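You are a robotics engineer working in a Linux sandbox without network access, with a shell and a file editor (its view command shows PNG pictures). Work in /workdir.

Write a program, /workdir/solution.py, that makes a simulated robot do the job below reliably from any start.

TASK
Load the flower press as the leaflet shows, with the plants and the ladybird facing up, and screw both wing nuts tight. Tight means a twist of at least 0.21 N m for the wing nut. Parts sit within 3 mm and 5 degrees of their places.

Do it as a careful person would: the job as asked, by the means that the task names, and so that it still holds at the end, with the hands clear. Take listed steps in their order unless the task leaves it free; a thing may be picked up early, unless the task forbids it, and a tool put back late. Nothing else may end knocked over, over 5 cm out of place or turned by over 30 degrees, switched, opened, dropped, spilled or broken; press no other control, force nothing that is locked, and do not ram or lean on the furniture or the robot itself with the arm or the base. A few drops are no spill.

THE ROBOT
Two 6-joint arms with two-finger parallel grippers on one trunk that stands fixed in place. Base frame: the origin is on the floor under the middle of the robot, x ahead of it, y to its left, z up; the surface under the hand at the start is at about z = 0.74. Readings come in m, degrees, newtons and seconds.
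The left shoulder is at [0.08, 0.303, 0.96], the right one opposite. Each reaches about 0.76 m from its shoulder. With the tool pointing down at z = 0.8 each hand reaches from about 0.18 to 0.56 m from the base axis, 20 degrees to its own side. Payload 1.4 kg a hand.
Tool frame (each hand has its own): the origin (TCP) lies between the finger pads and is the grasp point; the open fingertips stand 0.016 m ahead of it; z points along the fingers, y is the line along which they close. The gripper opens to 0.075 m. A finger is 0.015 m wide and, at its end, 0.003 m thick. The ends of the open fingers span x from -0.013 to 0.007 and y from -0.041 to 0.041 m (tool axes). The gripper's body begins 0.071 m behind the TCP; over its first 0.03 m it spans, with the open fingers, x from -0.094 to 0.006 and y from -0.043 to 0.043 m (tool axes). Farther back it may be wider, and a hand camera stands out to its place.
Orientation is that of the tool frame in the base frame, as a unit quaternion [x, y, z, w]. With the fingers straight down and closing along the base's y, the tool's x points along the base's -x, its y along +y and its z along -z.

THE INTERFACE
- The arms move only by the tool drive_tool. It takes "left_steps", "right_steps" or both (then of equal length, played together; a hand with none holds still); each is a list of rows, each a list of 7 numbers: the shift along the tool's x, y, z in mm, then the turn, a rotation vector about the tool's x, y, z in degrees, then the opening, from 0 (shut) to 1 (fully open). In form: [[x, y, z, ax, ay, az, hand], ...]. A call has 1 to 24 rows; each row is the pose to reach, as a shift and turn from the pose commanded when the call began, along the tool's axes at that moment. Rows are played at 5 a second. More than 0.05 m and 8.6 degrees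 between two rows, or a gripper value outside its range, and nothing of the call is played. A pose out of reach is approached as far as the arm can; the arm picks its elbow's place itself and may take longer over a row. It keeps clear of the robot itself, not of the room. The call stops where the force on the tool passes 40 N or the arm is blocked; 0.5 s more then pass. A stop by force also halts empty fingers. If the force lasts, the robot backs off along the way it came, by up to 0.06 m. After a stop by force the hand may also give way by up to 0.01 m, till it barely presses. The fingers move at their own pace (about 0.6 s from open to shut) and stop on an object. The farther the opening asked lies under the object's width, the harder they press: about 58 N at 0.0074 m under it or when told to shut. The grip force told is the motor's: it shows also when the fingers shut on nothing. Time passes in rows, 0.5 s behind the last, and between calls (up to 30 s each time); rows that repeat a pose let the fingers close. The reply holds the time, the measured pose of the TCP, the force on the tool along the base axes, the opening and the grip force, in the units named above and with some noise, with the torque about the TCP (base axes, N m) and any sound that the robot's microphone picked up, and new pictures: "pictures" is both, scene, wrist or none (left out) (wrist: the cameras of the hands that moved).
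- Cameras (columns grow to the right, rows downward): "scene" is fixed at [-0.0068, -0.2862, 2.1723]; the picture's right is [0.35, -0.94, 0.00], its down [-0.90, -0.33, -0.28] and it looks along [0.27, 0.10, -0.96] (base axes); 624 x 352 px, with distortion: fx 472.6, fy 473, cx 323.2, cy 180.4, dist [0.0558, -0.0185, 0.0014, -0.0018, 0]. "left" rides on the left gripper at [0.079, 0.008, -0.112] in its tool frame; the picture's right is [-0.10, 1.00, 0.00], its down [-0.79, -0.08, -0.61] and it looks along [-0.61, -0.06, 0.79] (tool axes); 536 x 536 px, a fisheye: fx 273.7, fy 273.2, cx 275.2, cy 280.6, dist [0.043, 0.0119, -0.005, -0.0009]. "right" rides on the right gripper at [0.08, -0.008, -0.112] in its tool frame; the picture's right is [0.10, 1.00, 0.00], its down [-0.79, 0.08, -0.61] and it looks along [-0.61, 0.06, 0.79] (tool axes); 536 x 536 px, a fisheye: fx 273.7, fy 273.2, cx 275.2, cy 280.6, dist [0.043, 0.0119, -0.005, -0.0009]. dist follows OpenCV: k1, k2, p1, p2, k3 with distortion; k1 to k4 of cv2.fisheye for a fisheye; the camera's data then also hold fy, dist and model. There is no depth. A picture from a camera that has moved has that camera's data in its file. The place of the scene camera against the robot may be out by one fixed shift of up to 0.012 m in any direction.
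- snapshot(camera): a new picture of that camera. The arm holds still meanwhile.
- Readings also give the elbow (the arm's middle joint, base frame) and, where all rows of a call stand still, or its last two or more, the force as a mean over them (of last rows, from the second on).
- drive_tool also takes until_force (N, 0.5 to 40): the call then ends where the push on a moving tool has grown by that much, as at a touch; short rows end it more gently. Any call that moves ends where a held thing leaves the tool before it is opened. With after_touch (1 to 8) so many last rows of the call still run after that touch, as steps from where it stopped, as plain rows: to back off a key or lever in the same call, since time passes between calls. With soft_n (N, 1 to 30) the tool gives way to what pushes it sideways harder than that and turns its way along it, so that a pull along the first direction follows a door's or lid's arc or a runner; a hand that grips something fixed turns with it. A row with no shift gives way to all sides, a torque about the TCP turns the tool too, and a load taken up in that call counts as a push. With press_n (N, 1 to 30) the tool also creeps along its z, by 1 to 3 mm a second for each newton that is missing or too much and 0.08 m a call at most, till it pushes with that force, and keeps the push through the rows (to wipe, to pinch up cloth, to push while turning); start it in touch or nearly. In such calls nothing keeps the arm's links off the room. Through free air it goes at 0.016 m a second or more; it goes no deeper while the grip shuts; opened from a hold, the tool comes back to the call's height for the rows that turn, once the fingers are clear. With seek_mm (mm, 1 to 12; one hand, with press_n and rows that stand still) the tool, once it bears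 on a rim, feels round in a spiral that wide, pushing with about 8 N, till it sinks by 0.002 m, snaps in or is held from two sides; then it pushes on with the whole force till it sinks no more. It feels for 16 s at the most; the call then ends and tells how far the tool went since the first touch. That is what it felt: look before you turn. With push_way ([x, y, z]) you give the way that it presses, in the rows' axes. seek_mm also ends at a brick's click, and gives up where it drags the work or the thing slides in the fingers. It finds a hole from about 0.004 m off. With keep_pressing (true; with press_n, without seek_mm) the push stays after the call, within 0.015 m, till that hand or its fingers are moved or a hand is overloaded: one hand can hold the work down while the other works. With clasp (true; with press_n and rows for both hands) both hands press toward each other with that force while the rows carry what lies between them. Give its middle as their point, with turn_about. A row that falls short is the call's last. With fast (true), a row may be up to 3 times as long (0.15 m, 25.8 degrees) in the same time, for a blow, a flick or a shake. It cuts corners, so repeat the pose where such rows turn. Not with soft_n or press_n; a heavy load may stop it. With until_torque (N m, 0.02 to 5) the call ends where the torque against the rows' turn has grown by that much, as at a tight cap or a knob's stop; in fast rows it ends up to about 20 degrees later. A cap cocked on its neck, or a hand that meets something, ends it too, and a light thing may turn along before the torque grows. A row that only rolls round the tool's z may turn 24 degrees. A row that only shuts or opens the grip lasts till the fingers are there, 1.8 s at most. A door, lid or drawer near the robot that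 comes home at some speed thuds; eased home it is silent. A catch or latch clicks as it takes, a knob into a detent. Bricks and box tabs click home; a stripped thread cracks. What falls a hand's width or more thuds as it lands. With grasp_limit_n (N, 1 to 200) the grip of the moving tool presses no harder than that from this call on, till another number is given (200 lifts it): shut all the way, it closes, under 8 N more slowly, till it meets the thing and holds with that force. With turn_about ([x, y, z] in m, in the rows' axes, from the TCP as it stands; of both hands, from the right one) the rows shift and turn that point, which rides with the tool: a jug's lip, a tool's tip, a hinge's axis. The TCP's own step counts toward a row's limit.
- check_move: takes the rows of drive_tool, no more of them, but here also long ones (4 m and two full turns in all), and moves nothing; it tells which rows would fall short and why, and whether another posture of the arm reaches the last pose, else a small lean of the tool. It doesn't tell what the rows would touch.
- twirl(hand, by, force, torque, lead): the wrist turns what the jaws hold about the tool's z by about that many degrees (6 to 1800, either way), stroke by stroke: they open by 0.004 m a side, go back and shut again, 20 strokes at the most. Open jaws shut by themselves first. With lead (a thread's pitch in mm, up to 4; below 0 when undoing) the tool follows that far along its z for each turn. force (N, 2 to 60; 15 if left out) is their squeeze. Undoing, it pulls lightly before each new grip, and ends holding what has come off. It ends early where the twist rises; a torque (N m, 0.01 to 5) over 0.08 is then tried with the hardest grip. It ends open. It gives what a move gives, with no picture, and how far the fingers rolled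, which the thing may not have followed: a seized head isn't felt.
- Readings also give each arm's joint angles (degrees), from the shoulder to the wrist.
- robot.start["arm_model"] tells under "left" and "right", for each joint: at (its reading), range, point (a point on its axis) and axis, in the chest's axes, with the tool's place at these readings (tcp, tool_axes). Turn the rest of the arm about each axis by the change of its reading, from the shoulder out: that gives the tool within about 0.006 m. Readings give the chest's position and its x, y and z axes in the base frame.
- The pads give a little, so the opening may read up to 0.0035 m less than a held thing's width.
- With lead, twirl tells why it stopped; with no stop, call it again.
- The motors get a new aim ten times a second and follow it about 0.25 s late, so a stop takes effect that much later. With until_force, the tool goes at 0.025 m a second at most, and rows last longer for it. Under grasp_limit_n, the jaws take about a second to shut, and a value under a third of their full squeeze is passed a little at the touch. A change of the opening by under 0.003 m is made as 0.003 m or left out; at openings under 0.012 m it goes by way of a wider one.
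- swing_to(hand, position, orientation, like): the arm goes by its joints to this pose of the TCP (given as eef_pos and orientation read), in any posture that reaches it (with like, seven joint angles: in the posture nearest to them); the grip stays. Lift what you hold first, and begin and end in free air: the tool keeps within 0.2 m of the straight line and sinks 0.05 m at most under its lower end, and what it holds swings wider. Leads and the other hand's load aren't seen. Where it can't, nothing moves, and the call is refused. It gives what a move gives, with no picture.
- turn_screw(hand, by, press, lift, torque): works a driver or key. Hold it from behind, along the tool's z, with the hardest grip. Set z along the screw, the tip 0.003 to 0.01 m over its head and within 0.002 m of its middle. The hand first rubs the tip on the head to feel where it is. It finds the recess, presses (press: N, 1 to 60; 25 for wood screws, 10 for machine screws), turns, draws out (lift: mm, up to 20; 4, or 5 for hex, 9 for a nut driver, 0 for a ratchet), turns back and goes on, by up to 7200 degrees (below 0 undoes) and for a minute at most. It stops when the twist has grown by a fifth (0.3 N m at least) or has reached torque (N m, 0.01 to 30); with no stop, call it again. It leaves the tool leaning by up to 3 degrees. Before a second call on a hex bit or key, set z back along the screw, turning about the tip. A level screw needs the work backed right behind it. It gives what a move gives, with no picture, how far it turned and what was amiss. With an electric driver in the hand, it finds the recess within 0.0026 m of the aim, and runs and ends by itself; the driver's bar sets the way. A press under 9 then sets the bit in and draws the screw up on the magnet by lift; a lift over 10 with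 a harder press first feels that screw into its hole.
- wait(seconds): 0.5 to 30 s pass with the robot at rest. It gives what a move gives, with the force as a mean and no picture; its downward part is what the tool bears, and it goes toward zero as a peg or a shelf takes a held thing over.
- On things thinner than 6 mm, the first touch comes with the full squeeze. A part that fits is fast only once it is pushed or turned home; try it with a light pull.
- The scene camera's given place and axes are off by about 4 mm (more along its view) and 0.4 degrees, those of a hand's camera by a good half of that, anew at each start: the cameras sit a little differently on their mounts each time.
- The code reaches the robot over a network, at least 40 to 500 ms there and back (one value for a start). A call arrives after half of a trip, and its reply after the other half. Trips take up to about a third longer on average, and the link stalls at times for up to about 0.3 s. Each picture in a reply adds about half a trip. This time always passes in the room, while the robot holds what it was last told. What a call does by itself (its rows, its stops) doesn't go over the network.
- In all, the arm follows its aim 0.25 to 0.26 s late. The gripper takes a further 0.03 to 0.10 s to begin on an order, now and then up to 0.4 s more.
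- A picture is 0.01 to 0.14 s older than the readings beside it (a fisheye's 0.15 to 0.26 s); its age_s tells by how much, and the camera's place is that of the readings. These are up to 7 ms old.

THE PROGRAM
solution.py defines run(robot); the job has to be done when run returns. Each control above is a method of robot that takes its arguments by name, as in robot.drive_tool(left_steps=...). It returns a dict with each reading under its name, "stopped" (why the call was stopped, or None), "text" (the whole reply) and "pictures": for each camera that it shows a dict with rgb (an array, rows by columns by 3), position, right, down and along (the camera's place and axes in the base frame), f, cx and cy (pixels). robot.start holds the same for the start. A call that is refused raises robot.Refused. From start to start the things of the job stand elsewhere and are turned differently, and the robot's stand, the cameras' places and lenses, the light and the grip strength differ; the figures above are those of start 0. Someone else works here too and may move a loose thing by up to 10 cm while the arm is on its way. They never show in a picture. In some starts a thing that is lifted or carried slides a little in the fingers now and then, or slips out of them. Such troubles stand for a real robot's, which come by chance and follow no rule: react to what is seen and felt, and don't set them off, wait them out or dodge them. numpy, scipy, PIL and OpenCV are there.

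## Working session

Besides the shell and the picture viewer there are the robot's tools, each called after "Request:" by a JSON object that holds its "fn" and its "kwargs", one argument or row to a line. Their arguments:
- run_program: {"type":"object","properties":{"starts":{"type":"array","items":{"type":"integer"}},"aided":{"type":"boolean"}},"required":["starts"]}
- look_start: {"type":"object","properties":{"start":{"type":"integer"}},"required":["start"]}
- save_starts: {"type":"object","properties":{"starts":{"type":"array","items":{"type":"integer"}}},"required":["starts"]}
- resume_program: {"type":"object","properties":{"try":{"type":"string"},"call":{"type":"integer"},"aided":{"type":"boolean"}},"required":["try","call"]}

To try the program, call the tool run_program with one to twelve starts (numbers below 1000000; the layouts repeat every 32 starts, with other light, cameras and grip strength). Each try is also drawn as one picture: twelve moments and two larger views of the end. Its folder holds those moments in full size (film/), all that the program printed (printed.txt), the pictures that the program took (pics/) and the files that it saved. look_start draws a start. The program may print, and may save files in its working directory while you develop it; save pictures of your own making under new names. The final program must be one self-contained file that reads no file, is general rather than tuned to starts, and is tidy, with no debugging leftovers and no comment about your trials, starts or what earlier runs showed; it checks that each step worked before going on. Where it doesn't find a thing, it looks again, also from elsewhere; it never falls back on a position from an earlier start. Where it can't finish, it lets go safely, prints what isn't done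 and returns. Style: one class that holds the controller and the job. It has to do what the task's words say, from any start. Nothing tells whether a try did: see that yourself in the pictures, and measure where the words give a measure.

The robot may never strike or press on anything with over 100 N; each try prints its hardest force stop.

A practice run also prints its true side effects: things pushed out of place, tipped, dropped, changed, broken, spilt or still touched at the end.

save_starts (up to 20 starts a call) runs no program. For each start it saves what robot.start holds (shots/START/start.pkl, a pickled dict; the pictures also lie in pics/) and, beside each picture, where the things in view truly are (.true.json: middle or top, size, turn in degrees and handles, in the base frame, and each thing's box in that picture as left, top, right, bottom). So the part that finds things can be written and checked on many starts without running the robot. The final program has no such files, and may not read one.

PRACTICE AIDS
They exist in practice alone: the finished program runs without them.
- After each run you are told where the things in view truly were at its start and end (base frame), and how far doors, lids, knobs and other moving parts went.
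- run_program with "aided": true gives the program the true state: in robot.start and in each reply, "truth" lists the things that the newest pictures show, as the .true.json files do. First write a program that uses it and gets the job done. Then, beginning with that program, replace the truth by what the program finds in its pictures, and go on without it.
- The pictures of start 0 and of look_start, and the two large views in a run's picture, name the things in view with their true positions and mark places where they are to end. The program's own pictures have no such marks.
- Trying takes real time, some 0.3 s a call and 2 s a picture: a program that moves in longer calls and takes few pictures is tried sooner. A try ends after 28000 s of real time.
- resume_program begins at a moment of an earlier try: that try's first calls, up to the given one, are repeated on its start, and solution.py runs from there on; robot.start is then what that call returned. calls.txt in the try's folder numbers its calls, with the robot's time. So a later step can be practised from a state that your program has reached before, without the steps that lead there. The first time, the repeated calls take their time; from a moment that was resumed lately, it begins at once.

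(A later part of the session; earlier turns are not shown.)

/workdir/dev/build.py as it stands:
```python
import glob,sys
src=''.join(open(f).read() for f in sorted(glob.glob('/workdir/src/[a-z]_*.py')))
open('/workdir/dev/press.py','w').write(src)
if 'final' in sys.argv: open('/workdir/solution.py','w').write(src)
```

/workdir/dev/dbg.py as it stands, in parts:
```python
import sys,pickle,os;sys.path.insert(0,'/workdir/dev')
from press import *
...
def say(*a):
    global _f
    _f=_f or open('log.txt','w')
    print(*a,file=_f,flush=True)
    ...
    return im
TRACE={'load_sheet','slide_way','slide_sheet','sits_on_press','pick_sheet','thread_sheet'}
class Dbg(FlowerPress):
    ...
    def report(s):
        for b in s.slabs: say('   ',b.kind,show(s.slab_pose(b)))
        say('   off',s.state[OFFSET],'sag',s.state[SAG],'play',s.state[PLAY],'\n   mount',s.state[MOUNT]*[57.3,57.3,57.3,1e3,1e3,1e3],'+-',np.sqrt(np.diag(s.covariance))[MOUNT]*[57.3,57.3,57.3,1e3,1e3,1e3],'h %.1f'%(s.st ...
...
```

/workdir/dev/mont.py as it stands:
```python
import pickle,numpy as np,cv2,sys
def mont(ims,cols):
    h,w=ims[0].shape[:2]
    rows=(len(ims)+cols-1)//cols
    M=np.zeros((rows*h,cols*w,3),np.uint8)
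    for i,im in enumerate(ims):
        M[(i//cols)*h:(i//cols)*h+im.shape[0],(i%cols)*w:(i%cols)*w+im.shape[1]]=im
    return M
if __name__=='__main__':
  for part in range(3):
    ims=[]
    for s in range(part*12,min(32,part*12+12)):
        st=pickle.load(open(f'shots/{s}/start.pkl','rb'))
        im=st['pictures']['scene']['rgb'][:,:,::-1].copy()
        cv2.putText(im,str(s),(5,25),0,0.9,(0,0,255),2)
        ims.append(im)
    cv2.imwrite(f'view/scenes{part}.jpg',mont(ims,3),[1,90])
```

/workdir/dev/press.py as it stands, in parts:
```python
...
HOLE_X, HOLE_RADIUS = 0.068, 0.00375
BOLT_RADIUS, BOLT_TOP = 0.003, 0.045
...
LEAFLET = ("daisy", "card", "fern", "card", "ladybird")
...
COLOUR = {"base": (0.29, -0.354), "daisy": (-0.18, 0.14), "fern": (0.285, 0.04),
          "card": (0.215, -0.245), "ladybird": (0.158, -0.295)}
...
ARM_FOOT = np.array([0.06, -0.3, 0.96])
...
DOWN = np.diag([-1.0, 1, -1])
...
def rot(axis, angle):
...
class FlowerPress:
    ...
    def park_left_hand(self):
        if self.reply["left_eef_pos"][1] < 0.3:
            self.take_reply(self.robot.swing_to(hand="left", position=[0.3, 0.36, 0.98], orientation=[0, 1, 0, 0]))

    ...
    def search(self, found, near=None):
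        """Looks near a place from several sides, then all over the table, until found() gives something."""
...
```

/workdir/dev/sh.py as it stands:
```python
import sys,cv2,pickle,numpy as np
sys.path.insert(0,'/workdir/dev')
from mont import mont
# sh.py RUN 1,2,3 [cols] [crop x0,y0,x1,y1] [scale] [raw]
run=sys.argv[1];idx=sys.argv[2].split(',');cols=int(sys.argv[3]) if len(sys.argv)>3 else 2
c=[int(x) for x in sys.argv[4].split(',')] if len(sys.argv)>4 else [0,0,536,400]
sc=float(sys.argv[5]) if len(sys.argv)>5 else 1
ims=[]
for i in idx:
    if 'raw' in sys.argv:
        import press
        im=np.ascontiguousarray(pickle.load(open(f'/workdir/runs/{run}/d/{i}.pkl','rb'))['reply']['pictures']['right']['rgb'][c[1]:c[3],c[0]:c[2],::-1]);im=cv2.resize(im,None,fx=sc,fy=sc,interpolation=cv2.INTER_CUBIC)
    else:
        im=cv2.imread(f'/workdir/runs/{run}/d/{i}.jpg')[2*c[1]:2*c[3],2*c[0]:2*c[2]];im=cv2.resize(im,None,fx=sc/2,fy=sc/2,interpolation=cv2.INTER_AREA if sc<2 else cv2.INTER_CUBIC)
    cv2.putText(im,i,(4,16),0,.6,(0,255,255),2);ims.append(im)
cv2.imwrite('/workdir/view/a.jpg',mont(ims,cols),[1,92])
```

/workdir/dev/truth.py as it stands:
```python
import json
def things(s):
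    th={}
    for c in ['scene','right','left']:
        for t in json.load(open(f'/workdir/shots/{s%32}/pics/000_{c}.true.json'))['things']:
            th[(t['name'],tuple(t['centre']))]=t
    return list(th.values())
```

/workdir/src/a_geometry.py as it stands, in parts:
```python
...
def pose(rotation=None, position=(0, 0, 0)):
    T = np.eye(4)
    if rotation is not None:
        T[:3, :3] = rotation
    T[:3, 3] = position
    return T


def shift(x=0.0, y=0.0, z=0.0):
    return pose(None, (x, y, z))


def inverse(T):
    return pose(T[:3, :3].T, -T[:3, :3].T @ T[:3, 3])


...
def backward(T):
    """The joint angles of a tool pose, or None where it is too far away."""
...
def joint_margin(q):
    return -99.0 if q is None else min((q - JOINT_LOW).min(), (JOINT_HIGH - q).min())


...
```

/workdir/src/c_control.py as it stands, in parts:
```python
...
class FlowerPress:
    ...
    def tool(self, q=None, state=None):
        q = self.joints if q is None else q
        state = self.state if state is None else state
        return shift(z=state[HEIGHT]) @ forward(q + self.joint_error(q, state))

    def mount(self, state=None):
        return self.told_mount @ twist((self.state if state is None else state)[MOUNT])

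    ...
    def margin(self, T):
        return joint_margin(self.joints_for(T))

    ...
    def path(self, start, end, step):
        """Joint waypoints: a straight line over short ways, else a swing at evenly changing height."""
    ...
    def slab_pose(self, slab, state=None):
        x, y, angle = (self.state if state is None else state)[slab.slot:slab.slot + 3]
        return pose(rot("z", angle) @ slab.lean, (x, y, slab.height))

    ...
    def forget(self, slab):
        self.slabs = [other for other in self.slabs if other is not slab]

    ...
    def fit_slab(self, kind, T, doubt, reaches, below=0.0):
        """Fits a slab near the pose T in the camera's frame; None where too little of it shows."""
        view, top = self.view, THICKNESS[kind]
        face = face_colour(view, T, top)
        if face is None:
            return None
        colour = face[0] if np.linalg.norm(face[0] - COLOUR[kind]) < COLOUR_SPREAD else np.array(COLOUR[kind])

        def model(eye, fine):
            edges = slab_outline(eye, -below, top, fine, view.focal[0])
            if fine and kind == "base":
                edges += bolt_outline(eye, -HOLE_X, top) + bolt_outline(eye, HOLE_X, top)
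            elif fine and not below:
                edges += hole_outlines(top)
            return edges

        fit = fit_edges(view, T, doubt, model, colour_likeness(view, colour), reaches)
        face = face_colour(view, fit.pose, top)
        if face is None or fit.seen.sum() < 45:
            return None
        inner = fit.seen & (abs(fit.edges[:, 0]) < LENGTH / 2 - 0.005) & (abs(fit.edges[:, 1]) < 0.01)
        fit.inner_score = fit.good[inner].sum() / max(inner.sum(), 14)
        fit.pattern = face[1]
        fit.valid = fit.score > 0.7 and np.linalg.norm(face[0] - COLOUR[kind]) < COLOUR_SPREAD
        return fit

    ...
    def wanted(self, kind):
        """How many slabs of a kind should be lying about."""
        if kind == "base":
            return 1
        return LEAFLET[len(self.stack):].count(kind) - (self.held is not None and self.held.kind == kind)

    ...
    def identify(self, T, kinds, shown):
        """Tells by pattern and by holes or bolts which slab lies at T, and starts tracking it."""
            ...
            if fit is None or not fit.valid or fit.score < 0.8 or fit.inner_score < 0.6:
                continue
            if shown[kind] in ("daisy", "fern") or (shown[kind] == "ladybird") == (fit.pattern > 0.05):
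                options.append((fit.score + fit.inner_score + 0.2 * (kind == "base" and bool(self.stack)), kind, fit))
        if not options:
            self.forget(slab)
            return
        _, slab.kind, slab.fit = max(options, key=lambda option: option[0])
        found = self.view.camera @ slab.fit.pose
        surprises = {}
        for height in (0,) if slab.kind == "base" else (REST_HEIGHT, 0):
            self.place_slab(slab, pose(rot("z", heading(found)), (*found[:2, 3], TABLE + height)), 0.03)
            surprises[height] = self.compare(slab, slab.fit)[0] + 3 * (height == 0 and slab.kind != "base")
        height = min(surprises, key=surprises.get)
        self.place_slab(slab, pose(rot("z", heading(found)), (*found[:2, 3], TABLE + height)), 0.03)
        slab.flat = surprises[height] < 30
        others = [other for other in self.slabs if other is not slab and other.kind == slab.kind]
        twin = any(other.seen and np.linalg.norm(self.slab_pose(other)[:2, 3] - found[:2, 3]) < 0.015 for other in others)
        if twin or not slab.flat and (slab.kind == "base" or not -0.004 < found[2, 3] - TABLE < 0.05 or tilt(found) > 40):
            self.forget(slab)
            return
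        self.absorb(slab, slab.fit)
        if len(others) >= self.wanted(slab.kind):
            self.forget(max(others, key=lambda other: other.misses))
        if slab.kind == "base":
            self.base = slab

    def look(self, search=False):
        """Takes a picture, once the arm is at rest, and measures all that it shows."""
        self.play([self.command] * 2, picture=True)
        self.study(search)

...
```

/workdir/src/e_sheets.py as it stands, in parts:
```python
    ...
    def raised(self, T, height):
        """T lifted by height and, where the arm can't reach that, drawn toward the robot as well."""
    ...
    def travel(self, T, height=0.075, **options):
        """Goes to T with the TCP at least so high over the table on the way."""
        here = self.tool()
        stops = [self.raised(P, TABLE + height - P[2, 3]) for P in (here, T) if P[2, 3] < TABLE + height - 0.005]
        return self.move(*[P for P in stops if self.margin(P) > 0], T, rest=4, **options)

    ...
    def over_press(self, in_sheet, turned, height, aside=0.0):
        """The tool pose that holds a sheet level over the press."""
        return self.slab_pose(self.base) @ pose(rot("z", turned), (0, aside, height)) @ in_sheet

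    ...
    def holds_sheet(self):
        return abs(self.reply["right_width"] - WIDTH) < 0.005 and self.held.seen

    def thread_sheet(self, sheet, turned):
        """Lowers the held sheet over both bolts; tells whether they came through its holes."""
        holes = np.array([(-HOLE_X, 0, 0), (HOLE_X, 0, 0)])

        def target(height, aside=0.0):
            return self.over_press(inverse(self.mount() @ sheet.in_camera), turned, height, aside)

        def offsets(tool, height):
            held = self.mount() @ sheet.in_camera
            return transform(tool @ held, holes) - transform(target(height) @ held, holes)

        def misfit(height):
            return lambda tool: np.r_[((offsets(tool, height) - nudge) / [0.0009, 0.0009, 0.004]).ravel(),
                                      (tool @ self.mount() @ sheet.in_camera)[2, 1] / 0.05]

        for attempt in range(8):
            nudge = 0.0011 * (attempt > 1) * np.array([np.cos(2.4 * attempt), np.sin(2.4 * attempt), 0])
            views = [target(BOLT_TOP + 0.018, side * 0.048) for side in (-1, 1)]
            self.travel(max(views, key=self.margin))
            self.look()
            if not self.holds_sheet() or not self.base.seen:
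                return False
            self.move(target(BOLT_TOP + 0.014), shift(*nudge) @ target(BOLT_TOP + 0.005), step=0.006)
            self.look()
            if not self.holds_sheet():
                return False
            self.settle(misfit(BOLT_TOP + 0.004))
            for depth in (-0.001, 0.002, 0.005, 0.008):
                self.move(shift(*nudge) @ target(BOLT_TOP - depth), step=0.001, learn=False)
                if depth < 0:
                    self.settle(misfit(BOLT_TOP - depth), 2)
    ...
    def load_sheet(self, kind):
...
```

View /workdir/view/a.jpg

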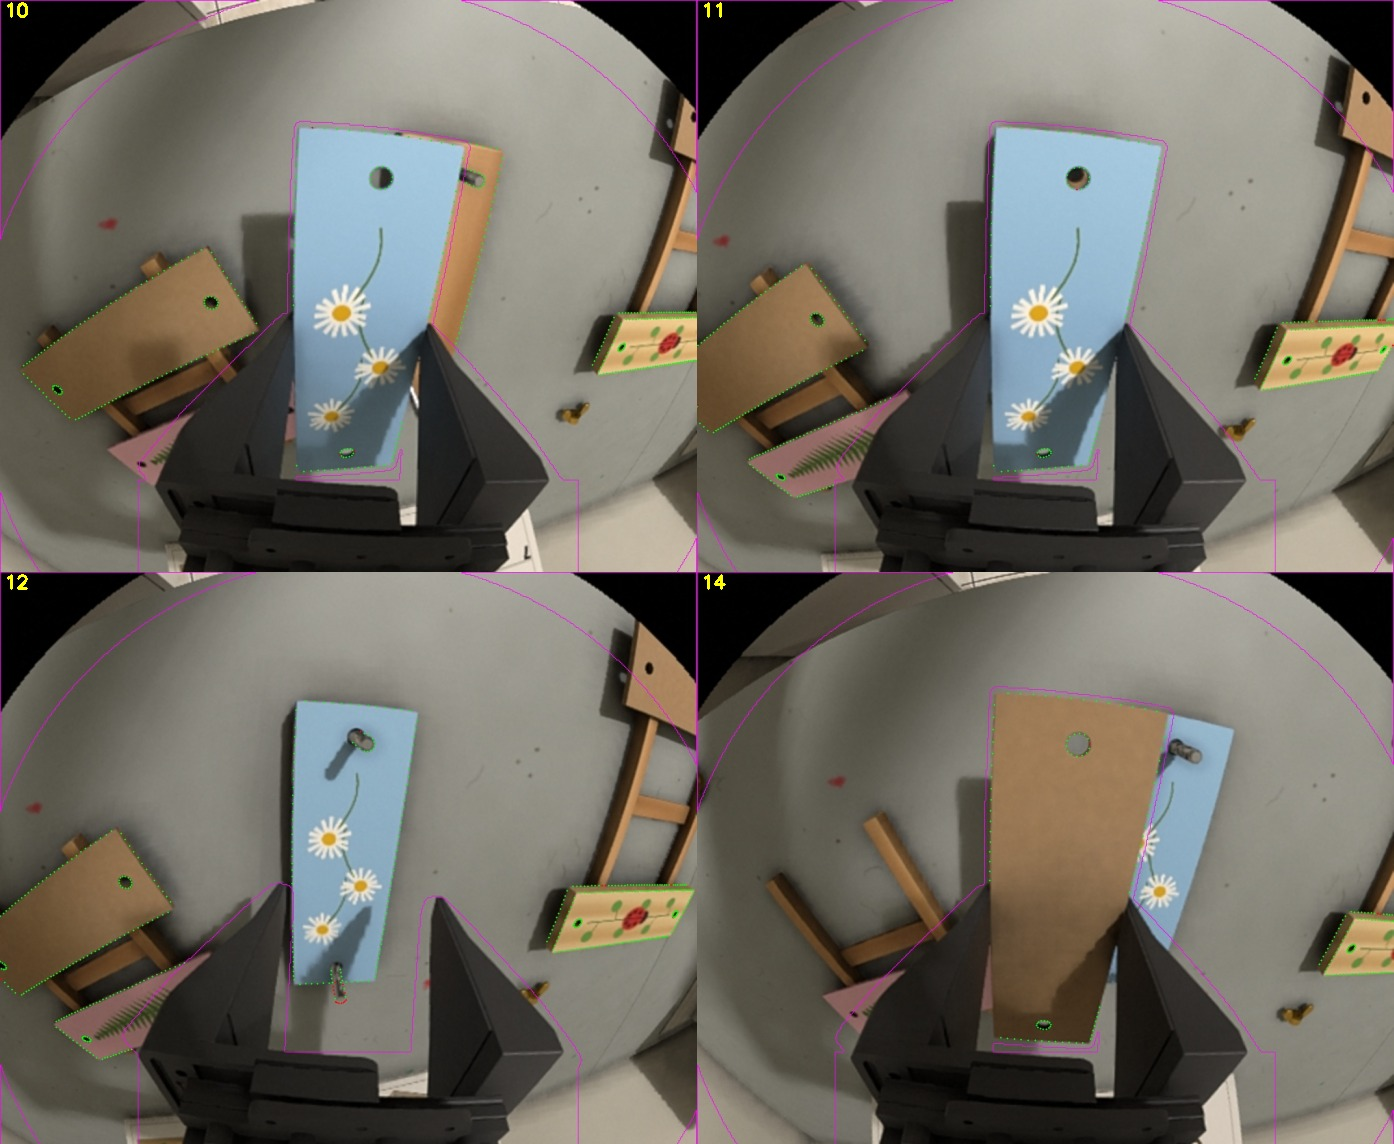

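```bash
cd /workdir && python - <<'E'
import re
s=open('src/e_sheets.py').read()
old=s[s.index("    def thread_sheet(self"):s.index("        def offsets(tool, height):")]
new='''    def sight_press(self, sheet, turned):
        """Measures the press past the held sheet, from farther and farther off if it isn't where it was."""
        in_sheet = inverse(self.mount() @ sheet.in_camera)
        for aside, height in ((0.06, 0.018), (0.07, 0.06), (0.13, 0.11), (0.2, 0.16)):
            views = [self.raised(self.over_press(in_sheet, turned, BOLT_TOP + 0.018, side * aside), height - 0.018)
                     for side in (-1, 1)]
            views.sort(key=lambda T: np.linalg.norm(T[:3, 3] - self.tool()[:3, 3]) - min(self.margin(T), 10))
            for T in views:
                if self.margin(T) < 1:
                    continue
                base = self.base
                self.travel(T)
                self.look(search=True)
                if not self.holds_sheet():
                    return False
                if self.base.seen:
                    return self.base is base or self.sight_press(sheet, turned)
        return False

    def thread_sheet(self, sheet, turned):
        """Lowers the held sheet over both bolts; tells whether they came through its holes."""
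        holes = np.array([(-HOLE_X, 0, 0), (HOLE_X, 0, 0)])

        def target(height):
            return self.over_press(inverse(self.mount() @ sheet.in_camera), turned, height)

'''
s=s.replace(old,new)
s=s.replace('''            views = [target(BOLT_TOP + 0.018, side * 0.048) for side in (-1, 1)]
            self.travel(max(views, key=self.margin))
            self.look()
            if not self.holds_sheet() or not self.base.seen:
                return False
''','''            if not self.sight_press(sheet, turned):
                return False
''')
open('src/e_sheets.py','w').write(s)
s=open('src/c_control.py').read()
s=s.replace('''        found = self.view.camera @ slab.fit.pose
        surprises = {}
''','''        found = self.view.camera @ slab.fit.pose
        if slab.kind == "base" and self.base is not None and found[:2, 0] @ self.base.along < 0:
            self.forget(slab)
            self.identify(T @ pose(rot("z", 180)), ["base"], shown)
            return
        surprises = {}
''')
s=s.replace('''        if slab.kind == "base":
            self.base = slab
''','''        if slab.kind == "base":
            self.base, slab.along = slab, found[:2, 0]
''')
s=s.replace("fit.seen.sum() < 45","fit.seen.sum() < 36")
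open('src/c_control.py','w').write(s)
E
sed -i "s/TRACE={'load_sheet'/TRACE={'sight_press','load_sheet'/" dev/dbg.py
cat >> dev/dbg.py <<'E'
def dump(p,name='end.pkl'):
    pickle.dump({k:v for k,v in p.__dict__.items() if k not in('robot','view')},open(name,'wb'))
E
python dev/build.py
cat > solution.py <<'E'
import sys;sys.path.insert(0,'/workdir/dev')
from dbg import *
import traceback
def run(robot):
    p=Dbg(robot)
    try:
        p.park_left_hand()
        p.search(lambda: all(sum(s.kind==k for s in p.slabs)>=p.wanted(k) for k in COLOUR) and p.n>=3)
        p.rests=[p.slab_pose(s) for s in p.slabs if s is not p.base]
        p.report()
        for k in LEAFLET: p.load_sheet(k)
    except Exception:
        say(traceback.format_exc());print(traceback.format_exc()[-300:])
    p.report();dump(p);print(p.stack,p.calls,p.n)
E
```

```text
(no output)
```

Request:
{"fn": "run_program", "kwargs": {
  "starts": [0,9]
}}

```text
start 0: the program ran to its end; ended at 397 s after 168 calls; force stops 0; side effects: none; picture: runs/017_start0/film.png
truly, at the start (base frame, m): flower press base middle [0.423, -0.284, 0.762], turned 166.0 degrees; daisy blotter middle [0.424, -0.038, 0.753], turned -100.0 degrees; corrugated card middle [0.411, -0.466, 0.754], turned -79.0 degrees; fern blotter middle [0.5, -0.449, 0.753], turned -79.0 degrees; corrugated card middle [0.335, -0.022, 0.754], turned -100.0 degrees; ladybird board middle [0.512, -0.054, 0.756], turned -100.0 degrees; wing nut middle [0.588, -0.135, 0.747], turned -91.0 degrees; wing nut middle [0.302, -0.557, 0.747], turned -14.0 degrees; stubby screwdriver middle [0.283, 0.271, 0.792], turned 86.0 degrees; cross screw middle [0.283, 0.33, 0.752], turned 110.0 degrees; cross screw middle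 [0.283, 0.37, 0.752], turned 90.0 degrees; fittings stand middle [0.283, 0.379, 0.758], turned -90.0 degrees; name plate middle [0.283, 0.475, 0.762], turned -90.0 degrees; dinosaur stand middle [0.414, 0.42, 0.748], turned -90.0 degrees; orange rib middle [0.428, 0.185, 0.793], turned 0.0 degrees; tail spike piece middle [0.382, 0.185, 0.768], turned 0.0 degrees
truly, at the end (base frame, m): flower press base middle [0.424, -0.283, 0.762], turned 166.0 degrees; daisy blotter middle [0.423, -0.283, 0.755], turned 165.0 degrees; corrugated card middle [0.425, -0.283, 0.759], turned 165.0 degrees; fern blotter middle [0.424, -0.283, 0.762], turned 166.0 degrees; corrugated card middle [0.423, -0.283, 0.766], turned 166.0 degrees; ladybird board middle [0.424, -0.283, 0.772], turned 166.0 degrees; wing nut middle [0.588, -0.135, 0.747], turned -91.0 degrees; wing nut middle [0.302, -0.557, 0.747], turned -14.0 degrees; stubby screwdriver middle [0.283, 0.271, 0.792], turned 86.0 degrees; drying rest middle [0.455, -0.458, 0.746], turned -79.0 degrees; cross screw middle [0.283, 0.33, 0.752], turned 110.0 degrees; cross screw middle [0.283, 0.37, 0.752], turned 90.0 degrees; fittings stand middle [0.283, 0.379, 0.758], turned -90.0 degrees; name plate middle [0.283, 0.475, 0.762], turned -90.0 degrees; dinosaur stand middle [0.414, 0.42, 0.748], turned -90.0 degrees; orange rib middle [0.428, 0.185, 0.793], turned 0.0 degrees
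['daisy', 'card', 'fern', 'card', 'ladybird'] 168 35

start 9: the program ran to its end; ended at 719 s after 282 calls; force stops 0; side effects: none; picture: runs/017_start9/film.png
truly, at the start (base frame, m): flower press base middle [0.441, -0.333, 0.762], turned -180.0 degrees; daisy blotter middle [0.562, -0.066, 0.753], turned -76.0 degrees; corrugated card middle [0.499, -0.474, 0.754], turned -76.0 degrees; fern blotter middle [0.586, -0.452, 0.753], turned -76.0 degrees; corrugated card middle [0.475, -0.087, 0.754], turned -76.0 degrees; ladybird board middle [0.649, -0.045, 0.756], turned -76.0 degrees; wing nut middle [0.364, -0.124, 0.747], turned -43.0 degrees; wing nut middle [0.465, -0.597, 0.747], turned 99.0 degrees; tail spike piece middle [0.432, 0.185, 0.768], turned 0.0 degrees; stubby screwdriver middle [0.333, 0.271, 0.792], turned 86.0 degrees; orange rib middle [0.478, 0.185, 0.793], turned 0.0 degrees; slotted stand middle [0.478, 0.185, 0.747], turned -90.0 degrees; short leg frame middle [0.524, 0.185, 0.786], turned 0.0 degrees; drying rest middle [0.562, -0.066, 0.746], turned -76.0 degrees; drying rest middle [0.542, -0.463, 0.746], turned -76.0 degrees; cross screw middle [0.333, 0.33, 0.752], turned 110.0 degrees
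truly, at the end (base frame, m): flower press base middle [0.441, -0.332, 0.762], turned -180.0 degrees; daisy blotter middle [0.442, -0.332, 0.755], turned 0.0 degrees; corrugated card middle [0.441, -0.333, 0.759], turned 0.0 degrees; fern blotter middle [0.44, -0.333, 0.762], turned 0.0 degrees; corrugated card middle [0.44, -0.333, 0.766], turned 0.0 degrees; ladybird board middle [0.576, -0.065, 0.756], turned -76.0 degrees; wing nut middle [0.364, -0.124, 0.747], turned -43.0 degrees; wing nut middle [0.465, -0.597, 0.747], turned 99.0 degrees; drying rest middle [0.562, -0.066, 0.746], turned -76.0 degrees; stubby screwdriver middle [0.333, 0.271, 0.792], turned 86.0 degrees; cross screw middle [0.333, 0.37, 0.752], turned 90.0 degrees; cross screw middle [0.333, 0.33, 0.752], turned 110.0 degrees; fittings stand middle [0.333, 0.379, 0.758], turned -90.0 degrees; name plate middle [0.333, 0.475, 0.762], turned -90.0 degrees; short leg frame middle [0.524, 0.185, 0.786], turned 0.0 degrees; orange rib middle [0.478, 0.185, 0.793], turned 0.0 degrees
]);r=f(*a,**k)
                                                                                                    ~^^^^^^^^
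  File "/workdir/dev/press.py", line 1149, in load_sheet
    raise RuntimeError("the %s couldn't be loaded" % NAMES[kind])
RuntimeError: the ladybird board couldn't be loaded

['daisy', 'card', 'fern', 'card'] 282 62
```

```bash
cd /workdir && grep -v "^  call" runs/017_start9/log.txt | cut -c1-170 | tail -90; grep -c . runs/017_start0/log.txt; grep -n "stopp\|left the" runs/017_start*/log.txt | head
```

```text
> slide_sheet 164 ladybird 
PIC 37 call 167 base:None ladybird:True(0.99,7)
PIC 38 call 174 base:None ladybird:True(1.00,1)
< slide_sheet 174 None
> slide_way 174 ladybird
< slide_way 174 [-0.11 -0.03  0.00]
> slide_sheet 174 ladybird 
PIC 39 call 177 base:None ladybird:True(0.97,1)
PIC 40 call 184 base:None ladybird:True(0.98,1)
< slide_sheet 184 None
> slide_way 184 ladybird
< slide_way 184 [-0.11 -0.03  0.00]
> slide_sheet 184 ladybird 
PIC 41 call 186 base:None ladybird:True(1.00,3)
PIC 42 call 192 base:None ladybird:True(0.98,1)
< slide_sheet 192 None
> slide_way 192 ladybird
< slide_way 192 [-0.10 -0.03  0.00]
> slide_sheet 192 ladybird 
PIC 43 call 194 base:None ladybird:True(1.00,1)
PIC 44 call 200 base:None ladybird:True(0.99,1)
< slide_sheet 200 None
> slide_way 200 ladybird
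< slide_way 200 [-0.10 -0.03  0.00]
> slide_sheet 200 ladybird 
PIC 45 call 203 base:None ladybird:True(0.98,5)
PIC 46 call 210 base:None ladybird:True(0.99,1)
< slide_sheet 210 None
> slide_way 210 ladybird
< slide_way 210 [-0.09 -0.02  0.00]
> slide_sheet 210 ladybird 
PIC 47 call 213 base:None ladybird:True(1.00,5)
PIC 48 call 220 base:None ladybird:True(0.99,0)
< slide_sheet 220 None
> slide_way 220 ladybird
< slide_way 220 [-0.08 -0.02  0.00]
> slide_sheet 220 ladybird 
PIC 49 call 222 base:None ladybird:True(0.99,2)
PIC 50 call 228 base:None ladybird:True(0.98,0)
< slide_sheet 228 None
> slide_way 228 ladybird
< slide_way 228 [-0.08 -0.02  0.00]
> slide_sheet 228 ladybird 
PIC 51 call 230 base:None ladybird:True(1.00,0)
PIC 52 call 236 base:None ladybird:True(0.97,0)
< slide_sheet 236 None
> slide_way 236 ladybird
< slide_way 236 [-0.08 -0.02  0.00]
> slide_sheet 236 ladybird 
PIC 53 call 239 base:None ladybird:True(1.00,2)
PIC 54 call 246 base:None ladybird:True(0.96,0)
< slide_sheet 246 None
> slide_way 246 ladybird
< slide_way 246 [-0.07 -0.02  0.00]
> slide_sheet 246 ladybird 
PIC 55 call 249 base:None ladybird:True(1.00,2)
PIC 56 call 256 base:None ladybird:True(0.97,0)
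< slide_sheet 256 None
> slide_way 256 ladybird
< slide_way 256 [-0.07 -0.02  0.00]
> slide_sheet 256 ladybird 
PIC 57 call 258 base:None ladybird:True(1.00,17)
PIC 58 call 264 base:None ladybird:True(0.99,1)
< slide_sheet 264 None
> slide_way 264 ladybird
< slide_way 264 [-0.06 -0.02  0.00]
> slide_sheet 264 ladybird 
PIC 59 call 266 base:None ladybird:True(0.98,1)
PIC 60 call 272 base:None ladybird:True(0.98,1)
< slide_sheet 272 None
> slide_way 272 ladybird
< slide_way 272 [-0.06 -0.02  0.00]
> slide_sheet 272 ladybird 
PIC 61 call 275 base:None ladybird:True(1.00,25)
PIC 62 call 282 base:None
< slide_sheet 282 None
Traceback (most recent call last):
  File "solution.py", line 11, in run
    for k in LEAFLET: p.load_sheet(k)
                      ~~~~~~~~~~~~^^^
  File "/workdir/dev/dbg.py", line 39, in g
    say('>',n,s.calls,*[getattr(x,'kind',x if isinstance(x,(str,int,float)) else '') for x in a]);r=f(*a,**k)
                                                                                                    ~^^^^^^^^
  File "/workdir/dev/press.py", line 1149, in load_sheet
    raise RuntimeError("the %s couldn't be loaded" % NAMES[kind])
RuntimeError: the ladybird board couldn't be loaded

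    base (447.7 -325.5 740.0 | h-179.26 rx0.00 ry-0.00)
   off [ 0.67 -0.95  0.86 -2.58 -1.17 -0.04] sag [ 0.00  0.10  0.06  0.60  0.87  0.00] play [-0.14 -0.04 -0.05 -0.08 -0.06 -0.08] 
   mount [-0.14 -0.11  0.15 -2.78 -0.27  2.22] +- [ 0.06  0.17  0.21  0.60  0.54  0.74] h -1.7 lag [-0.12 -1.93 -0.61 -0.70 -0.67 -0.58] [ 0.19  0.76  1.01  0.83  0.69  0
274
runs/017_start9/log.txt:48:  call 24 t 65.4 tool (479.3 -221.6 813.1 | h-16.09 rx2.60 ry8.12) w 0.0252 0.0 F [-0.2, 0.1, 0.3] 0.0 stopped in row 16 (right hand): the held thing left the tool; the commanded pose is now the measured one 
```

```bash
cd /workdir && sed -n 28,70p runs/017_start9/log.txt | cut -c1-190; echo ...; grep -A40 "> load_sheet .* ladybird" runs/017_start9/log.txt | cut -c1-170; python dev/sh.py 017_start9 37,38,61,62 2 0,0,536,440 1
```

```text
PIC 5 call 11 base:None card:True(0.93,3) card:None fern:None daisy:True(1.00,3) ladybird:True(0.99,3)
  call 12 t 31.6 tool (569.7 -60.6 769.1 | h115.00 rx-9.67 ry0.03) w 0.0 36.3 F [1.0, -0.4, 4.4] -0.06  
  call 13 t 35.0 tool (557.0 -63.3 768.8 | h115.16 rx-11.12 ry0.45) w 0.0 36.9 F [7.3, 4.7, -0.1] 0.04  
  call 14 t 37.2 tool (550.2 -65.3 807.3 | h114.96 rx-9.63 ry0.10) w 0.0 36.5 F [1.6, 0.0, -1.8] 0.0  
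  call 15 t 42.2 tool (534.1 -68.0 838.3 | h25.64 rx0.01 ry-19.30) w 0.0 36.0 F [5.5, 2.8, -1.1] 0.03  
  call 16 t 43.3 tool (534.1 -68.0 838.3 | h25.64 rx0.01 ry-19.30) w 0.0 36.1 F [4.3, 2.6, 0.0] 0.04  
PIC 6 call 16 base:None card:True(1.00,3) card:None fern:None ladybird:True(0.99,2) daisy:True(0.98,0)
< slide_sheet 16 None
> pick_sheet 16 daisy 
  call 17 t 49.2 tool (558.5 -64.6 794.4 | h-75.23 rx3.78 ry9.85) w 0.067 0.0 F [8.2, 2.7, -0.4] 0.03  
  call 18 t 50.3 tool (558.6 -64.6 794.4 | h-75.23 rx3.80 ry9.85) w 0.067 0.0 F [8.6, 3.4, -0.8] 0.02  
PIC 7 call 18 base:True(0.90,2) card:True(1.00,2) card:None fern:None ladybird:True(0.99,2) daisy:True(0.99,10)
  call 19 t 52.2 tool (562.3 -61.5 782.8 | h-75.03 rx4.34 ry10.07) w 0.067 0.1 F [-6.5, -1.7, 0.4] -0.01  
  call 20 t 54.2 tool (559.4 -62.3 761.2 | h-75.25 rx3.25 ry9.96) w 0.067 0.0 F [-4.5, -1.2, 0.7] 0.0  
  call 21 t 55.7 tool (561.9 -60.1 764.1 | h-74.93 rx4.02 ry10.05) w 0.067 0.0 F [-2.6, -0.9, 0.0] 0.02  
  call 22 t 58.7 tool (562.0 -60.2 764.1 | h-74.99 rx4.01 ry10.04) w 0.0534 15.0 F [1.0, -0.8, 0.1] -0.03  
  call 23 t 60.4 tool (563.2 -60.2 790.2 | h-75.04 rx4.21 ry10.06) w 0.0534 15.5 F [2.8, 0.8, -1.8] 0.02  
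< pick_sheet 23 True
> thread_sheet 23 daisy 180
> sight_press 23 daisy 180
  call 24 t 65.4 tool (479.3 -221.6 813.1 | h-16.09 rx2.60 ry8.12) w 0.0252 0.0 F [-0.2, 0.1, 0.3] 0.0 stopped in row 16 (right hand): the held thing left the tool; the commanded pose is now
  call 25 t 66.4 tool (479.3 -221.8 813.1 | h-16.10 rx2.59 ry8.12) w 0.0078 0.1 F [-0.3, 0.2, 0.2] -0.02  
PIC 8 call 25 base:True(0.91,1) card:True(0.93,4) card:True(0.96,8) fern:True(1.00,3) ladybird:True(0.96,1) daisy:False(0.12,-1)
< sight_press 25 False
< thread_sheet 25 False
  call 26 t 68.5 tool (479.4 -220.8 813.9 | h-15.85 rx2.45 ry7.92) w 0.0629 0.1 F [-0.3, -0.1, -0.1] 0.0  
  call 27 t 71.2 tool (480.7 -220.5 854.1 | h-15.85 rx2.50 ry7.79) w 0.0629 0.1 F [-0.7, 0.5, -1.2] 0.01  
  call 28 t 73.6 tool (494.9 -218.0 860.0 | h10.37 rx0.09 ry-0.40) w 0.0629 0.2 F [7.3, 0.8, -0.1] -0.05  
  call 29 t 74.6 tool (494.9 -218.0 860.0 | h10.37 rx0.09 ry-0.39) w 0.0629 0.0 F [8.6, 1.7, 0.1] -0.04  
PIC 9 call 29 base:True(0.92,3) card:True(0.93,0) card:True(1.00,1) fern:True(1.00,1) ladybird:None daisy:True(0.98,-1)
> slide_way 29 daisy
< slide_way 29 [-0.02 -0.00  0.00]
> slide_sheet 29 daisy 
  call 30 t 78.0 tool (492.8 -189.4 788.0 | h14.08 rx-0.26 ry-0.39) w 0.0303 0.0 F [0.8, 0.4, 1.6] 0.0  
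  call 31 t 79.2 tool (492.9 -189.4 787.9 | h14.07 rx-0.26 ry-0.42) w 0.0122 0.1 F [-1.3, -0.5, 0.8] 0.03  
PIC 10 call 31 base:True(0.89,1) card:True(0.91,2) card:None fern:True(1.00,2) ladybird:None daisy:True(1.00,-1)
  call 32 t 82.1 tool (492.5 -189.2 765.2 | h14.06 rx-0.16 ry-0.38) w 0.0 42.6 F [-0.2, -0.1, 1.9] 0.05  
  call 33 t 84.7 tool (471.5 -191.0 763.2 | h14.02 rx-0.13 ry-0.31) w 0.0 42.3 F [2.2, 0.2, -1.5] 0.06  
  call 34 t 86.9 tool (472.0 -190.0 809.3 | h14.13 rx-0.13 ry-0.22) w 0.0 42.4 F [0.5, -1.8, -1.7] 0.06  
  call 35 t 89.1 tool (490.6 -184.9 842.4 | h14.28 rx0.04 ry-0.37) w 0.0 42.0 F [-7.4, -2.5, -0.5] -0.04  
  call 36 t 90.1 tool (490.6 -185.0 842.4 | h14.38 rx0.04 ry-0.37) w 0.0 42.3 F [-7.5, -2.9, -0.9] -0.01  
PIC 11 call 36 base:True(0.94,1) card:True(0.98,2) fern:True(0.99,2) ladybird:True(0.98,0) daisy:True(0.98,-1) card:True(0.97,1)
< slide_sheet 36 None
...
> load_sheet 156 ladybird
> slide_way 156 ladybird
< slide_way 156 [-0.13 -0.03  0.00]
> slide_sheet 156 ladybird 
  call 157 t 344.2 tool (645.2 -36.5 794.0 | h114.32 rx-28.93 ry0.16) w 0.0 42.5 F [-5.1, -3.4, 1.4] -0.01  
  call 158 t 345.2 tool (645.2 -36.5 794.0 | h114.32 rx-28.93 ry0.16) w 0.0 42.2 F [-5.4, -2.8, 2.1] -0.03  
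PIC 35 call 158 base:None ladybird:True(1.00,4)
  call 159 t 348.0 tool (650.6 -33.5 777.2 | h114.32 rx-30.55 ry-0.03) w 0.0 42.2 F [0.1, -0.4, 2.3] 0.1  
  call 160 t 353.4 tool (573.5 -56.5 769.0 | h114.02 rx-29.62 ry0.05) w 0.0 42.3 F [5.5, 2.6, -2.3] 0.06  
  call 161 t 357.8 tool (522.8 -68.7 768.2 | h114.13 rx-29.52 ry0.22) w 0.0 42.4 F [4.1, 2.4, -2.1] 0.06  
  call 162 t 360.1 tool (524.5 -67.5 816.4 | h114.18 rx-30.26 ry0.05) w 0.0 42.5 F [1.0, 0.7, -1.8] 0.0  
  call 163 t 364.9 tool (510.7 -68.7 843.9 | h26.78 rx-0.18 ry-20.26) w 0.0 42.8 F [-5.0, -2.9, -0.4] 0.01  
  call 164 t 365.9 tool (510.7 -68.7 843.9 | h26.78 rx-0.18 ry-20.26) w 0.0 42.5 F [-5.8, -2.6, -0.1] 0.04  
PIC 36 call 164 base:None ladybird:True(0.98,1)
< slide_sheet 164 None
> slide_way 164 ladybird
< slide_way 164 [-0.12 -0.03  0.00]
> slide_sheet 164 ladybird 
  call 165 t 372.0 tool (649.8 -45.4 797.4 | h132.02 rx-23.22 ry7.89) w 0.0 42.3 F [0.3, 0.4, 2.0] -0.06  
  call 166 t 373.2 tool (650.1 -45.4 797.7 | h132.09 rx-23.26 ry7.95) w 0.0 42.0 F [0.0, 0.3, 1.2] -0.08  
  call 167 t 374.2 tool (650.1 -45.4 797.7 | h132.09 rx-23.26 ry7.95) w 0.0 42.3 F [1.8, 1.5, 2.0] -0.06  
PIC 37 call 167 base:None ladybird:True(0.99,7)
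  call 168 t 377.0 tool (652.7 -44.2 776.9 | h132.17 rx-24.07 ry9.16) w 0.0 42.2 F [-2.3, -1.3, 1.8] -0.04  
  call 169 t 382.4 tool (578.9 -66.1 770.3 | h132.06 rx-23.34 ry8.94) w 0.0 42.5 F [6.2, 2.5, -2.2] 0.02  
  call 170 t 386.6 tool (533.2 -76.6 770.2 | h132.29 rx-23.00 ry8.55) w 0.0 42.5 F [5.0, 2.3, -1.7] 0.07  
  call 171 t 388.9 tool (534.4 -74.7 817.6 | h132.40 rx-23.65 ry8.36) w 0.0 42.7 F [1.3, 0.0, -2.5] -0.05  
  call 172 t 394.3 tool (514.3 -69.6 845.0 | h26.52 rx0.02 ry-20.53) w 0.0 42.7 F [-4.3, -2.1, 0.1] 0.06  
  call 173 t 395.1 tool (514.3 -69.6 845.0 | h26.52 rx0.02 ry-20.53) w 0.0 42.6 F [-4.6, -2.5, -0.1] 0.05  
  call 174 t 396.2 tool (514.3 -69.6 845.0 | h26.52 rx0.02 ry-20.53) w 0.0 42.2 F [-4.1, -3.1, 0.1] 0.03  
PIC 38 call 174 base:None ladybird:True(1.00,1)
< slide_sheet 174 None
> slide_way 174 ladybird
< slide_way 174 [-0.11 -0.03  0.00]
> slide_sheet 174 ladybird 
  call 175 t 402.5 tool (642.1 -46.7 796.7 | h132.31 rx-23.34 ry8.33) w 0.0 42.2 F [-8.6, -4.2, 1.2] -0.05  
  call 176 t 403.8 tool (641.0 -47.1 792.3 | h132.35 rx-22.96 ry8.22) w 0.0 42.4 F [-8.1, -4.0, 0.1] -0.06  
  call 177 t 404.9 tool (641.0 -47.1 792.3 | h132.35 rx-22.96 ry8.22) w 0.0 42.4 F [-7.9, -4.4, 1.1] -0.07  
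PIC 39 call 177 base:None ladybird:True(0.97,1)
  call 178 t 407.4 tool (642.4 -43.5 776.8 | h132.64 rx-23.61 ry8.47) w 0.0 42.0 F [-0.6, -1.8, 1.5] -0.06  
  call 179 t 412.8 tool (566.2 -67.0 770.1 | h132.70 rx-22.93 ry8.35) w 0.0 42.2 F [5.2, 2.7, -2.2] 0.08  
  call 180 t 416.0 tool (535.3 -75.2 769.2 | h132.37 rx-23.14 ry8.41) w 0.0 42.5 F [3.5, 1.8, -2.3] 0.08  
```

View /workdir/view/a.jpg

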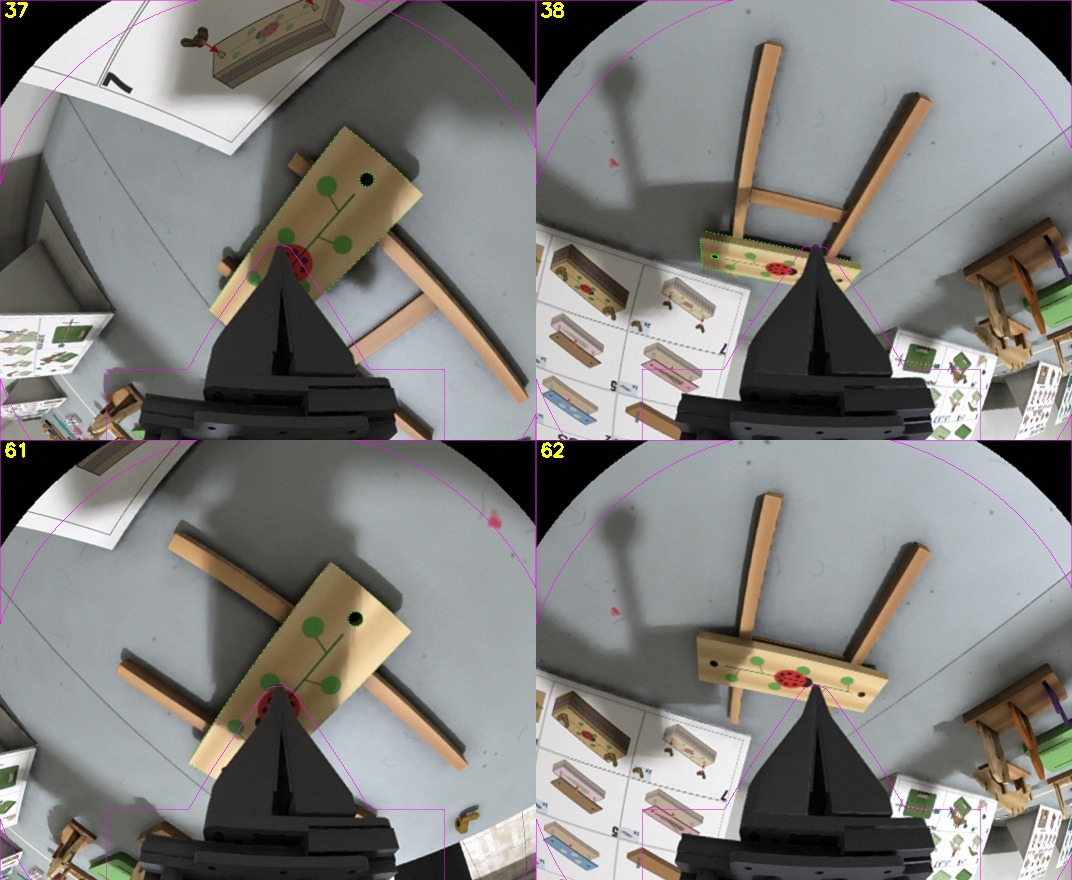

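```bash
cd /workdir && cat > dev/h1.py <<'E'
from dbg import *
from truth import things
for s in range(32):
    out=[]
    for t in things(s):
        if t['name'] in('daisy blotter','fern blotter','ladybird board','corrugated card'):
            c=np.array(t['centre']);yaw=t.get('turn',t.get('yaw'))
            if yaw is None: print(t);raise SystemExit
            r=np.hypot(*(c-ARM_FOOT)[:2])
            if r<0.56: continue
            n=yaw+90
            best=None
            for lean in range(0,70,2):
                R=rot('z',n)@rot('y',-lean)@DOWN
                tip=c*[1,1,0]+rot('z',n)[:,0]*0.037+[0,0,0.749]
                T=pose(R,tip-R@[0.001,0,0.016])
                if min(joint_margin(backward(T)),joint_margin(backward(shift(z=.02)@T)))>4: best=lean;break
            out.append('%s r%.3f lean %s'%(t['name'][:4],r,best))
    print(s,out)
E
cd dev && python h1.py
```

```text
0 []
1 ['lady r0.566 lean 28']
2 ['fern r0.596 lean 34', 'lady r0.592 lean 36']
3 []
4 []
5 ['fern r0.568 lean 32', 'lady r0.582 lean 30']
6 ['fern r0.566 lean 32', 'lady r0.575 lean 32']
7 []
8 ['fern r0.605 lean 36', 'lady r0.605 lean 38']
9 ['lady r0.642 lean 46']
10 ['fern r0.566 lean 26', 'lady r0.607 lean 36']
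11 []
12 ['fern r0.570 lean 28', 'lady r0.595 lean 36']
13 []
14 ['lady r0.621 lean 40']
15 ['lady r0.565 lean 26']
16 []
17 ['lady r0.635 lean 46']
18 ['fern r0.586 lean 32', 'lady r0.577 lean 32']
19 []
20 ['fern r0.618 lean 40', 'lady r0.597 lean 36']
21 []
22 ['fern r0.590 lean 32', 'lady r0.566 lean 28']
23 ['lady r0.572 lean 32']
24 []
25 ['lady r0.624 lean 42']
26 []
27 ['fern r0.561 lean 26', 'lady r0.591 lean 34']
28 []
29 ['fern r0.575 lean 30', 'lady r0.615 lean 40']
30 []
31 ['dais r0.606 lean 36', 'fern r0.611 lean 40', 'lady r0.696 lean 62']
```

```bash
cd /workdir && sed -n 70,125p runs/017_start9/log.txt | cut -c1-170; python dev/sh.py 017_start9 7,8,9,11,12,13 3 0,0,536,440 0.9
```

```text
< slide_sheet 36 None
> slide_way 36 daisy
< slide_way 36 [-0.02 -0.00  0.00]
> slide_sheet 36 daisy 
  call 37 t 93.5 tool (482.7 -192.4 786.2 | h13.88 rx-0.01 ry0.13) w 0.0 41.8 F [-1.1, -1.3, 1.6] -0.05  
  call 38 t 94.6 tool (482.7 -192.4 786.2 | h13.88 rx-0.01 ry0.13) w 0.0 42.8 F [-2.6, -0.2, 1.5] -0.02  
PIC 12 call 38 base:True(0.92,3) card:None fern:True(1.00,2) ladybird:None daisy:True(1.00,-1) card:True(0.94,1)
  call 39 t 97.3 tool (485.6 -192.7 763.6 | h13.75 rx-0.08 ry-0.50) w 0.0 42.3 F [-1.8, -0.9, 1.8] 0.0  
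  call 40 t 99.7 tool (465.2 -197.3 762.7 | h13.70 rx-0.02 ry-0.29) w 0.0 42.2 F [4.5, 0.5, -1.9] 0.07  
  call 41 t 101.9 tool (464.5 -196.7 808.9 | h13.54 rx-0.07 ry-0.41) w 0.0 42.3 F [-0.9, -0.6, -2.8] 0.04  
  call 42 t 104.1 tool (483.8 -190.2 843.9 | h13.90 rx-0.03 ry-0.26) w 0.0 42.6 F [-5.6, -2.1, -0.2] -0.01  
  call 43 t 105.1 tool (483.8 -190.2 843.9 | h13.90 rx-0.03 ry-0.26) w 0.0 42.3 F [-6.1, -2.7, -0.6] -0.06  
PIC 13 call 43 base:True(0.93,1) card:True(0.98,2) fern:True(0.99,1) ladybird:True(0.95,0) daisy:True(0.96,-1) card:True(0.99,0)
< slide_sheet 43 None
> slide_way 43 daisy
< slide_way 43 [ 0.02 -0.01  0.00]
> slide_sheet 43 daisy 
  call 44 t 108.5 tool (480.1 -193.8 787.4 | h13.71 rx-0.08 ry-0.17) w 0.0 42.1 F [-0.2, -0.3, 1.7] -0.05  
  call 45 t 109.5 tool (480.1 -193.8 787.4 | h13.71 rx-0.08 ry-0.17) w 0.0 42.2 F [-0.6, -0.1, 1.9] -0.04  
PIC 14 call 45 base:True(0.93,1) card:None fern:True(1.00,1) ladybird:None daisy:True(0.99,-1) card:True(0.98,1)
  call 46 t 112.4 tool (480.3 -195.1 763.4 | h13.53 rx-0.13 ry-0.18) w 0.0 42.3 F [-0.2, -0.1, 2.0] -0.03  
  call 47 t 114.8 tool (499.0 -201.7 763.0 | h13.60 rx-0.10 ry-0.30) w 0.0 42.6 F [-7.5, -1.8, 1.0] -0.01  
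  call 48 t 117.0 tool (498.5 -203.0 805.6 | h13.47 rx-0.06 ry-0.02) w 0.0 41.8 F [0.6, 0.6, -2.7] -0.03  
  call 49 t 119.5 tool (517.9 -197.9 843.0 | h12.48 rx-0.10 ry-0.29) w 0.0 42.8 F [-7.9, -2.4, 0.0] 0.08  
  call 50 t 120.5 tool (517.9 -197.9 843.0 | h12.48 rx-0.10 ry-0.29) w 0.0 42.0 F [-8.6, -1.0, 0.2] 0.05  
PIC 15 call 50 base:True(0.95,2) card:True(1.00,0) fern:True(1.00,1) ladybird:True(1.00,2) daisy:True(1.00,1) card:True(1.00,1)
< slide_sheet 50 None
> pick_sheet 50 daisy 
  call 51 t 124.3 tool (506.6 -208.0 792.9 | h-17.63 rx0.13 ry-0.21) w 0.067 0.2 F [0.0, 0.1, 2.0] 0.06  
  call 52 t 125.3 tool (506.6 -208.0 792.8 | h-17.63 rx0.13 ry-0.21) w 0.067 0.1 F [0.4, 0.3, 1.9] 0.06  
PIC 16 call 52 base:True(0.89,1) card:True(0.99,3) fern:True(0.99,0) ladybird:True(0.99,1) daisy:True(1.00,8) card:True(1.00,1)
  call 53 t 127.5 tool (508.7 -207.1 773.8 | h-17.57 rx0.18 ry-0.48) w 0.067 0.0 F [-0.6, 0.1, 1.6] 0.05  
  call 54 t 129.5 tool (506.4 -207.1 755.3 | h-17.78 rx-0.02 ry-0.02) w 0.067 0.1 F [-3.2, -0.4, 2.2] 0.0  
  call 55 t 132.3 tool (506.3 -206.9 755.0 | h-17.93 rx-0.02 ry-0.02) w 0.053 14.7 F [-2.4, 0.9, 1.3] 0.03  
  call 56 t 134.2 tool (505.5 -206.8 782.5 | h-17.86 rx0.00 ry-0.14) w 0.053 15.0 F [-0.3, 0.3, -1.6] -0.02  
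< pick_sheet 56 True
> thread_sheet 56 daisy 180
> sight_press 56 daisy 180
  call 57 t 137.0 tool (475.9 -265.3 818.2 | h0.40 rx-0.03 ry-0.01) w 0.053 14.9 F [5.8, 0.2, -1.6] -0.05  
  call 58 t 138.1 tool (475.9 -265.3 818.2 | h0.40 rx-0.03 ry-0.01) w 0.053 14.6 F [4.8, 2.0, -1.5] -0.04  
PIC 17 call 58 base:True(1.00,4) card:True(0.95,1) fern:True(1.00,2) ladybird:True(1.00,0) card:True(0.99,2) daisy:True(0.90,-1)
< sight_press 58 True
  call 59 t 142.0 tool (478.1 -326.2 806.1 | h0.16 rx0.11 ry-0.12) w 0.053 14.9 F [-0.8, -0.2, 1.7] -0.03  
  call 60 t 143.0 tool (478.1 -326.2 806.1 | h0.16 rx0.11 ry-0.13) w 0.053 14.9 F [0.3, 0.0, 2.4] -0.04  
PIC 18 call 60 base:None card:True(0.99,1) fern:True(0.97,1) ladybird:True(0.97,1) card:True(0.89,1) daisy:True(0.98,-1)
  call 61 t 144.6 tool (477.1 -326.6 804.0 | h0.53 rx0.16 ry0.22) w 0.053 14.7 F [-2.0, 0.9, 2.3] -0.05  
  call 62 t 146.1 tool (476.1 -326.4 804.5 | h0.52 rx0.15 ry0.48) w 0.053 15.5 F [-1.0, 0.4, -0.2] 0.04  
  call 63 t 147.5 tool (476.9 -326.2 804.2 | h0.52 rx0.16 ry0.26) w 0.053 14.7 F [1.5, 0.1, -0.8] 0.04  
  call 64 t 149.5 tool (477.7 -327.1 802.1 | h0.43 rx-0.17 ry0.17) w 0.053 14.7 F [0.2, 0.3, 1.2] -0.01  
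  call 65 t 150.9 tool (477.5 -326.7 802.5 | h0.21 rx-0.10 ry0.22) w 0.053 15.1 F [-0.2, -0.3, -0.3] 0.03  
  call 66 t 152.4 tool (476.9 -325.8 800.0 | h0.38 rx-0.04 ry0.52) w 0.053 15.1 F [-3.4, -0.3, 0.5] 0.04  
  call 67 t 154.0 tool (478.1 -325.8 800.1 | h0.41 rx-0.00 ry0.14) w 0.053 14.9 F [3.4, 0.2, -0.5] -0.03  
  call 68 t 156.4 tool (478.9 -326.4 799.0 | h0.32 rx-0.07 ry-0.03) w 0.053 14.5 F [-0.1, 0.5, 3.7] -0.02  
  call 69 t 159.2 tool (478.7 -326.2 798.9 | h0.36 rx-0.01 ry-0.00) w 0.053 15.0 F [-0.7, -0.2, 5.0] -0.01  
  call 70 t 161.4 tool (477.9 -326.3 813.3 | h0.32 rx-0.02 ry0.43) w 0.053 15.4 F [1.6, -0.1, -1.9] -0.02  
> sight_press 70 daisy 180
```

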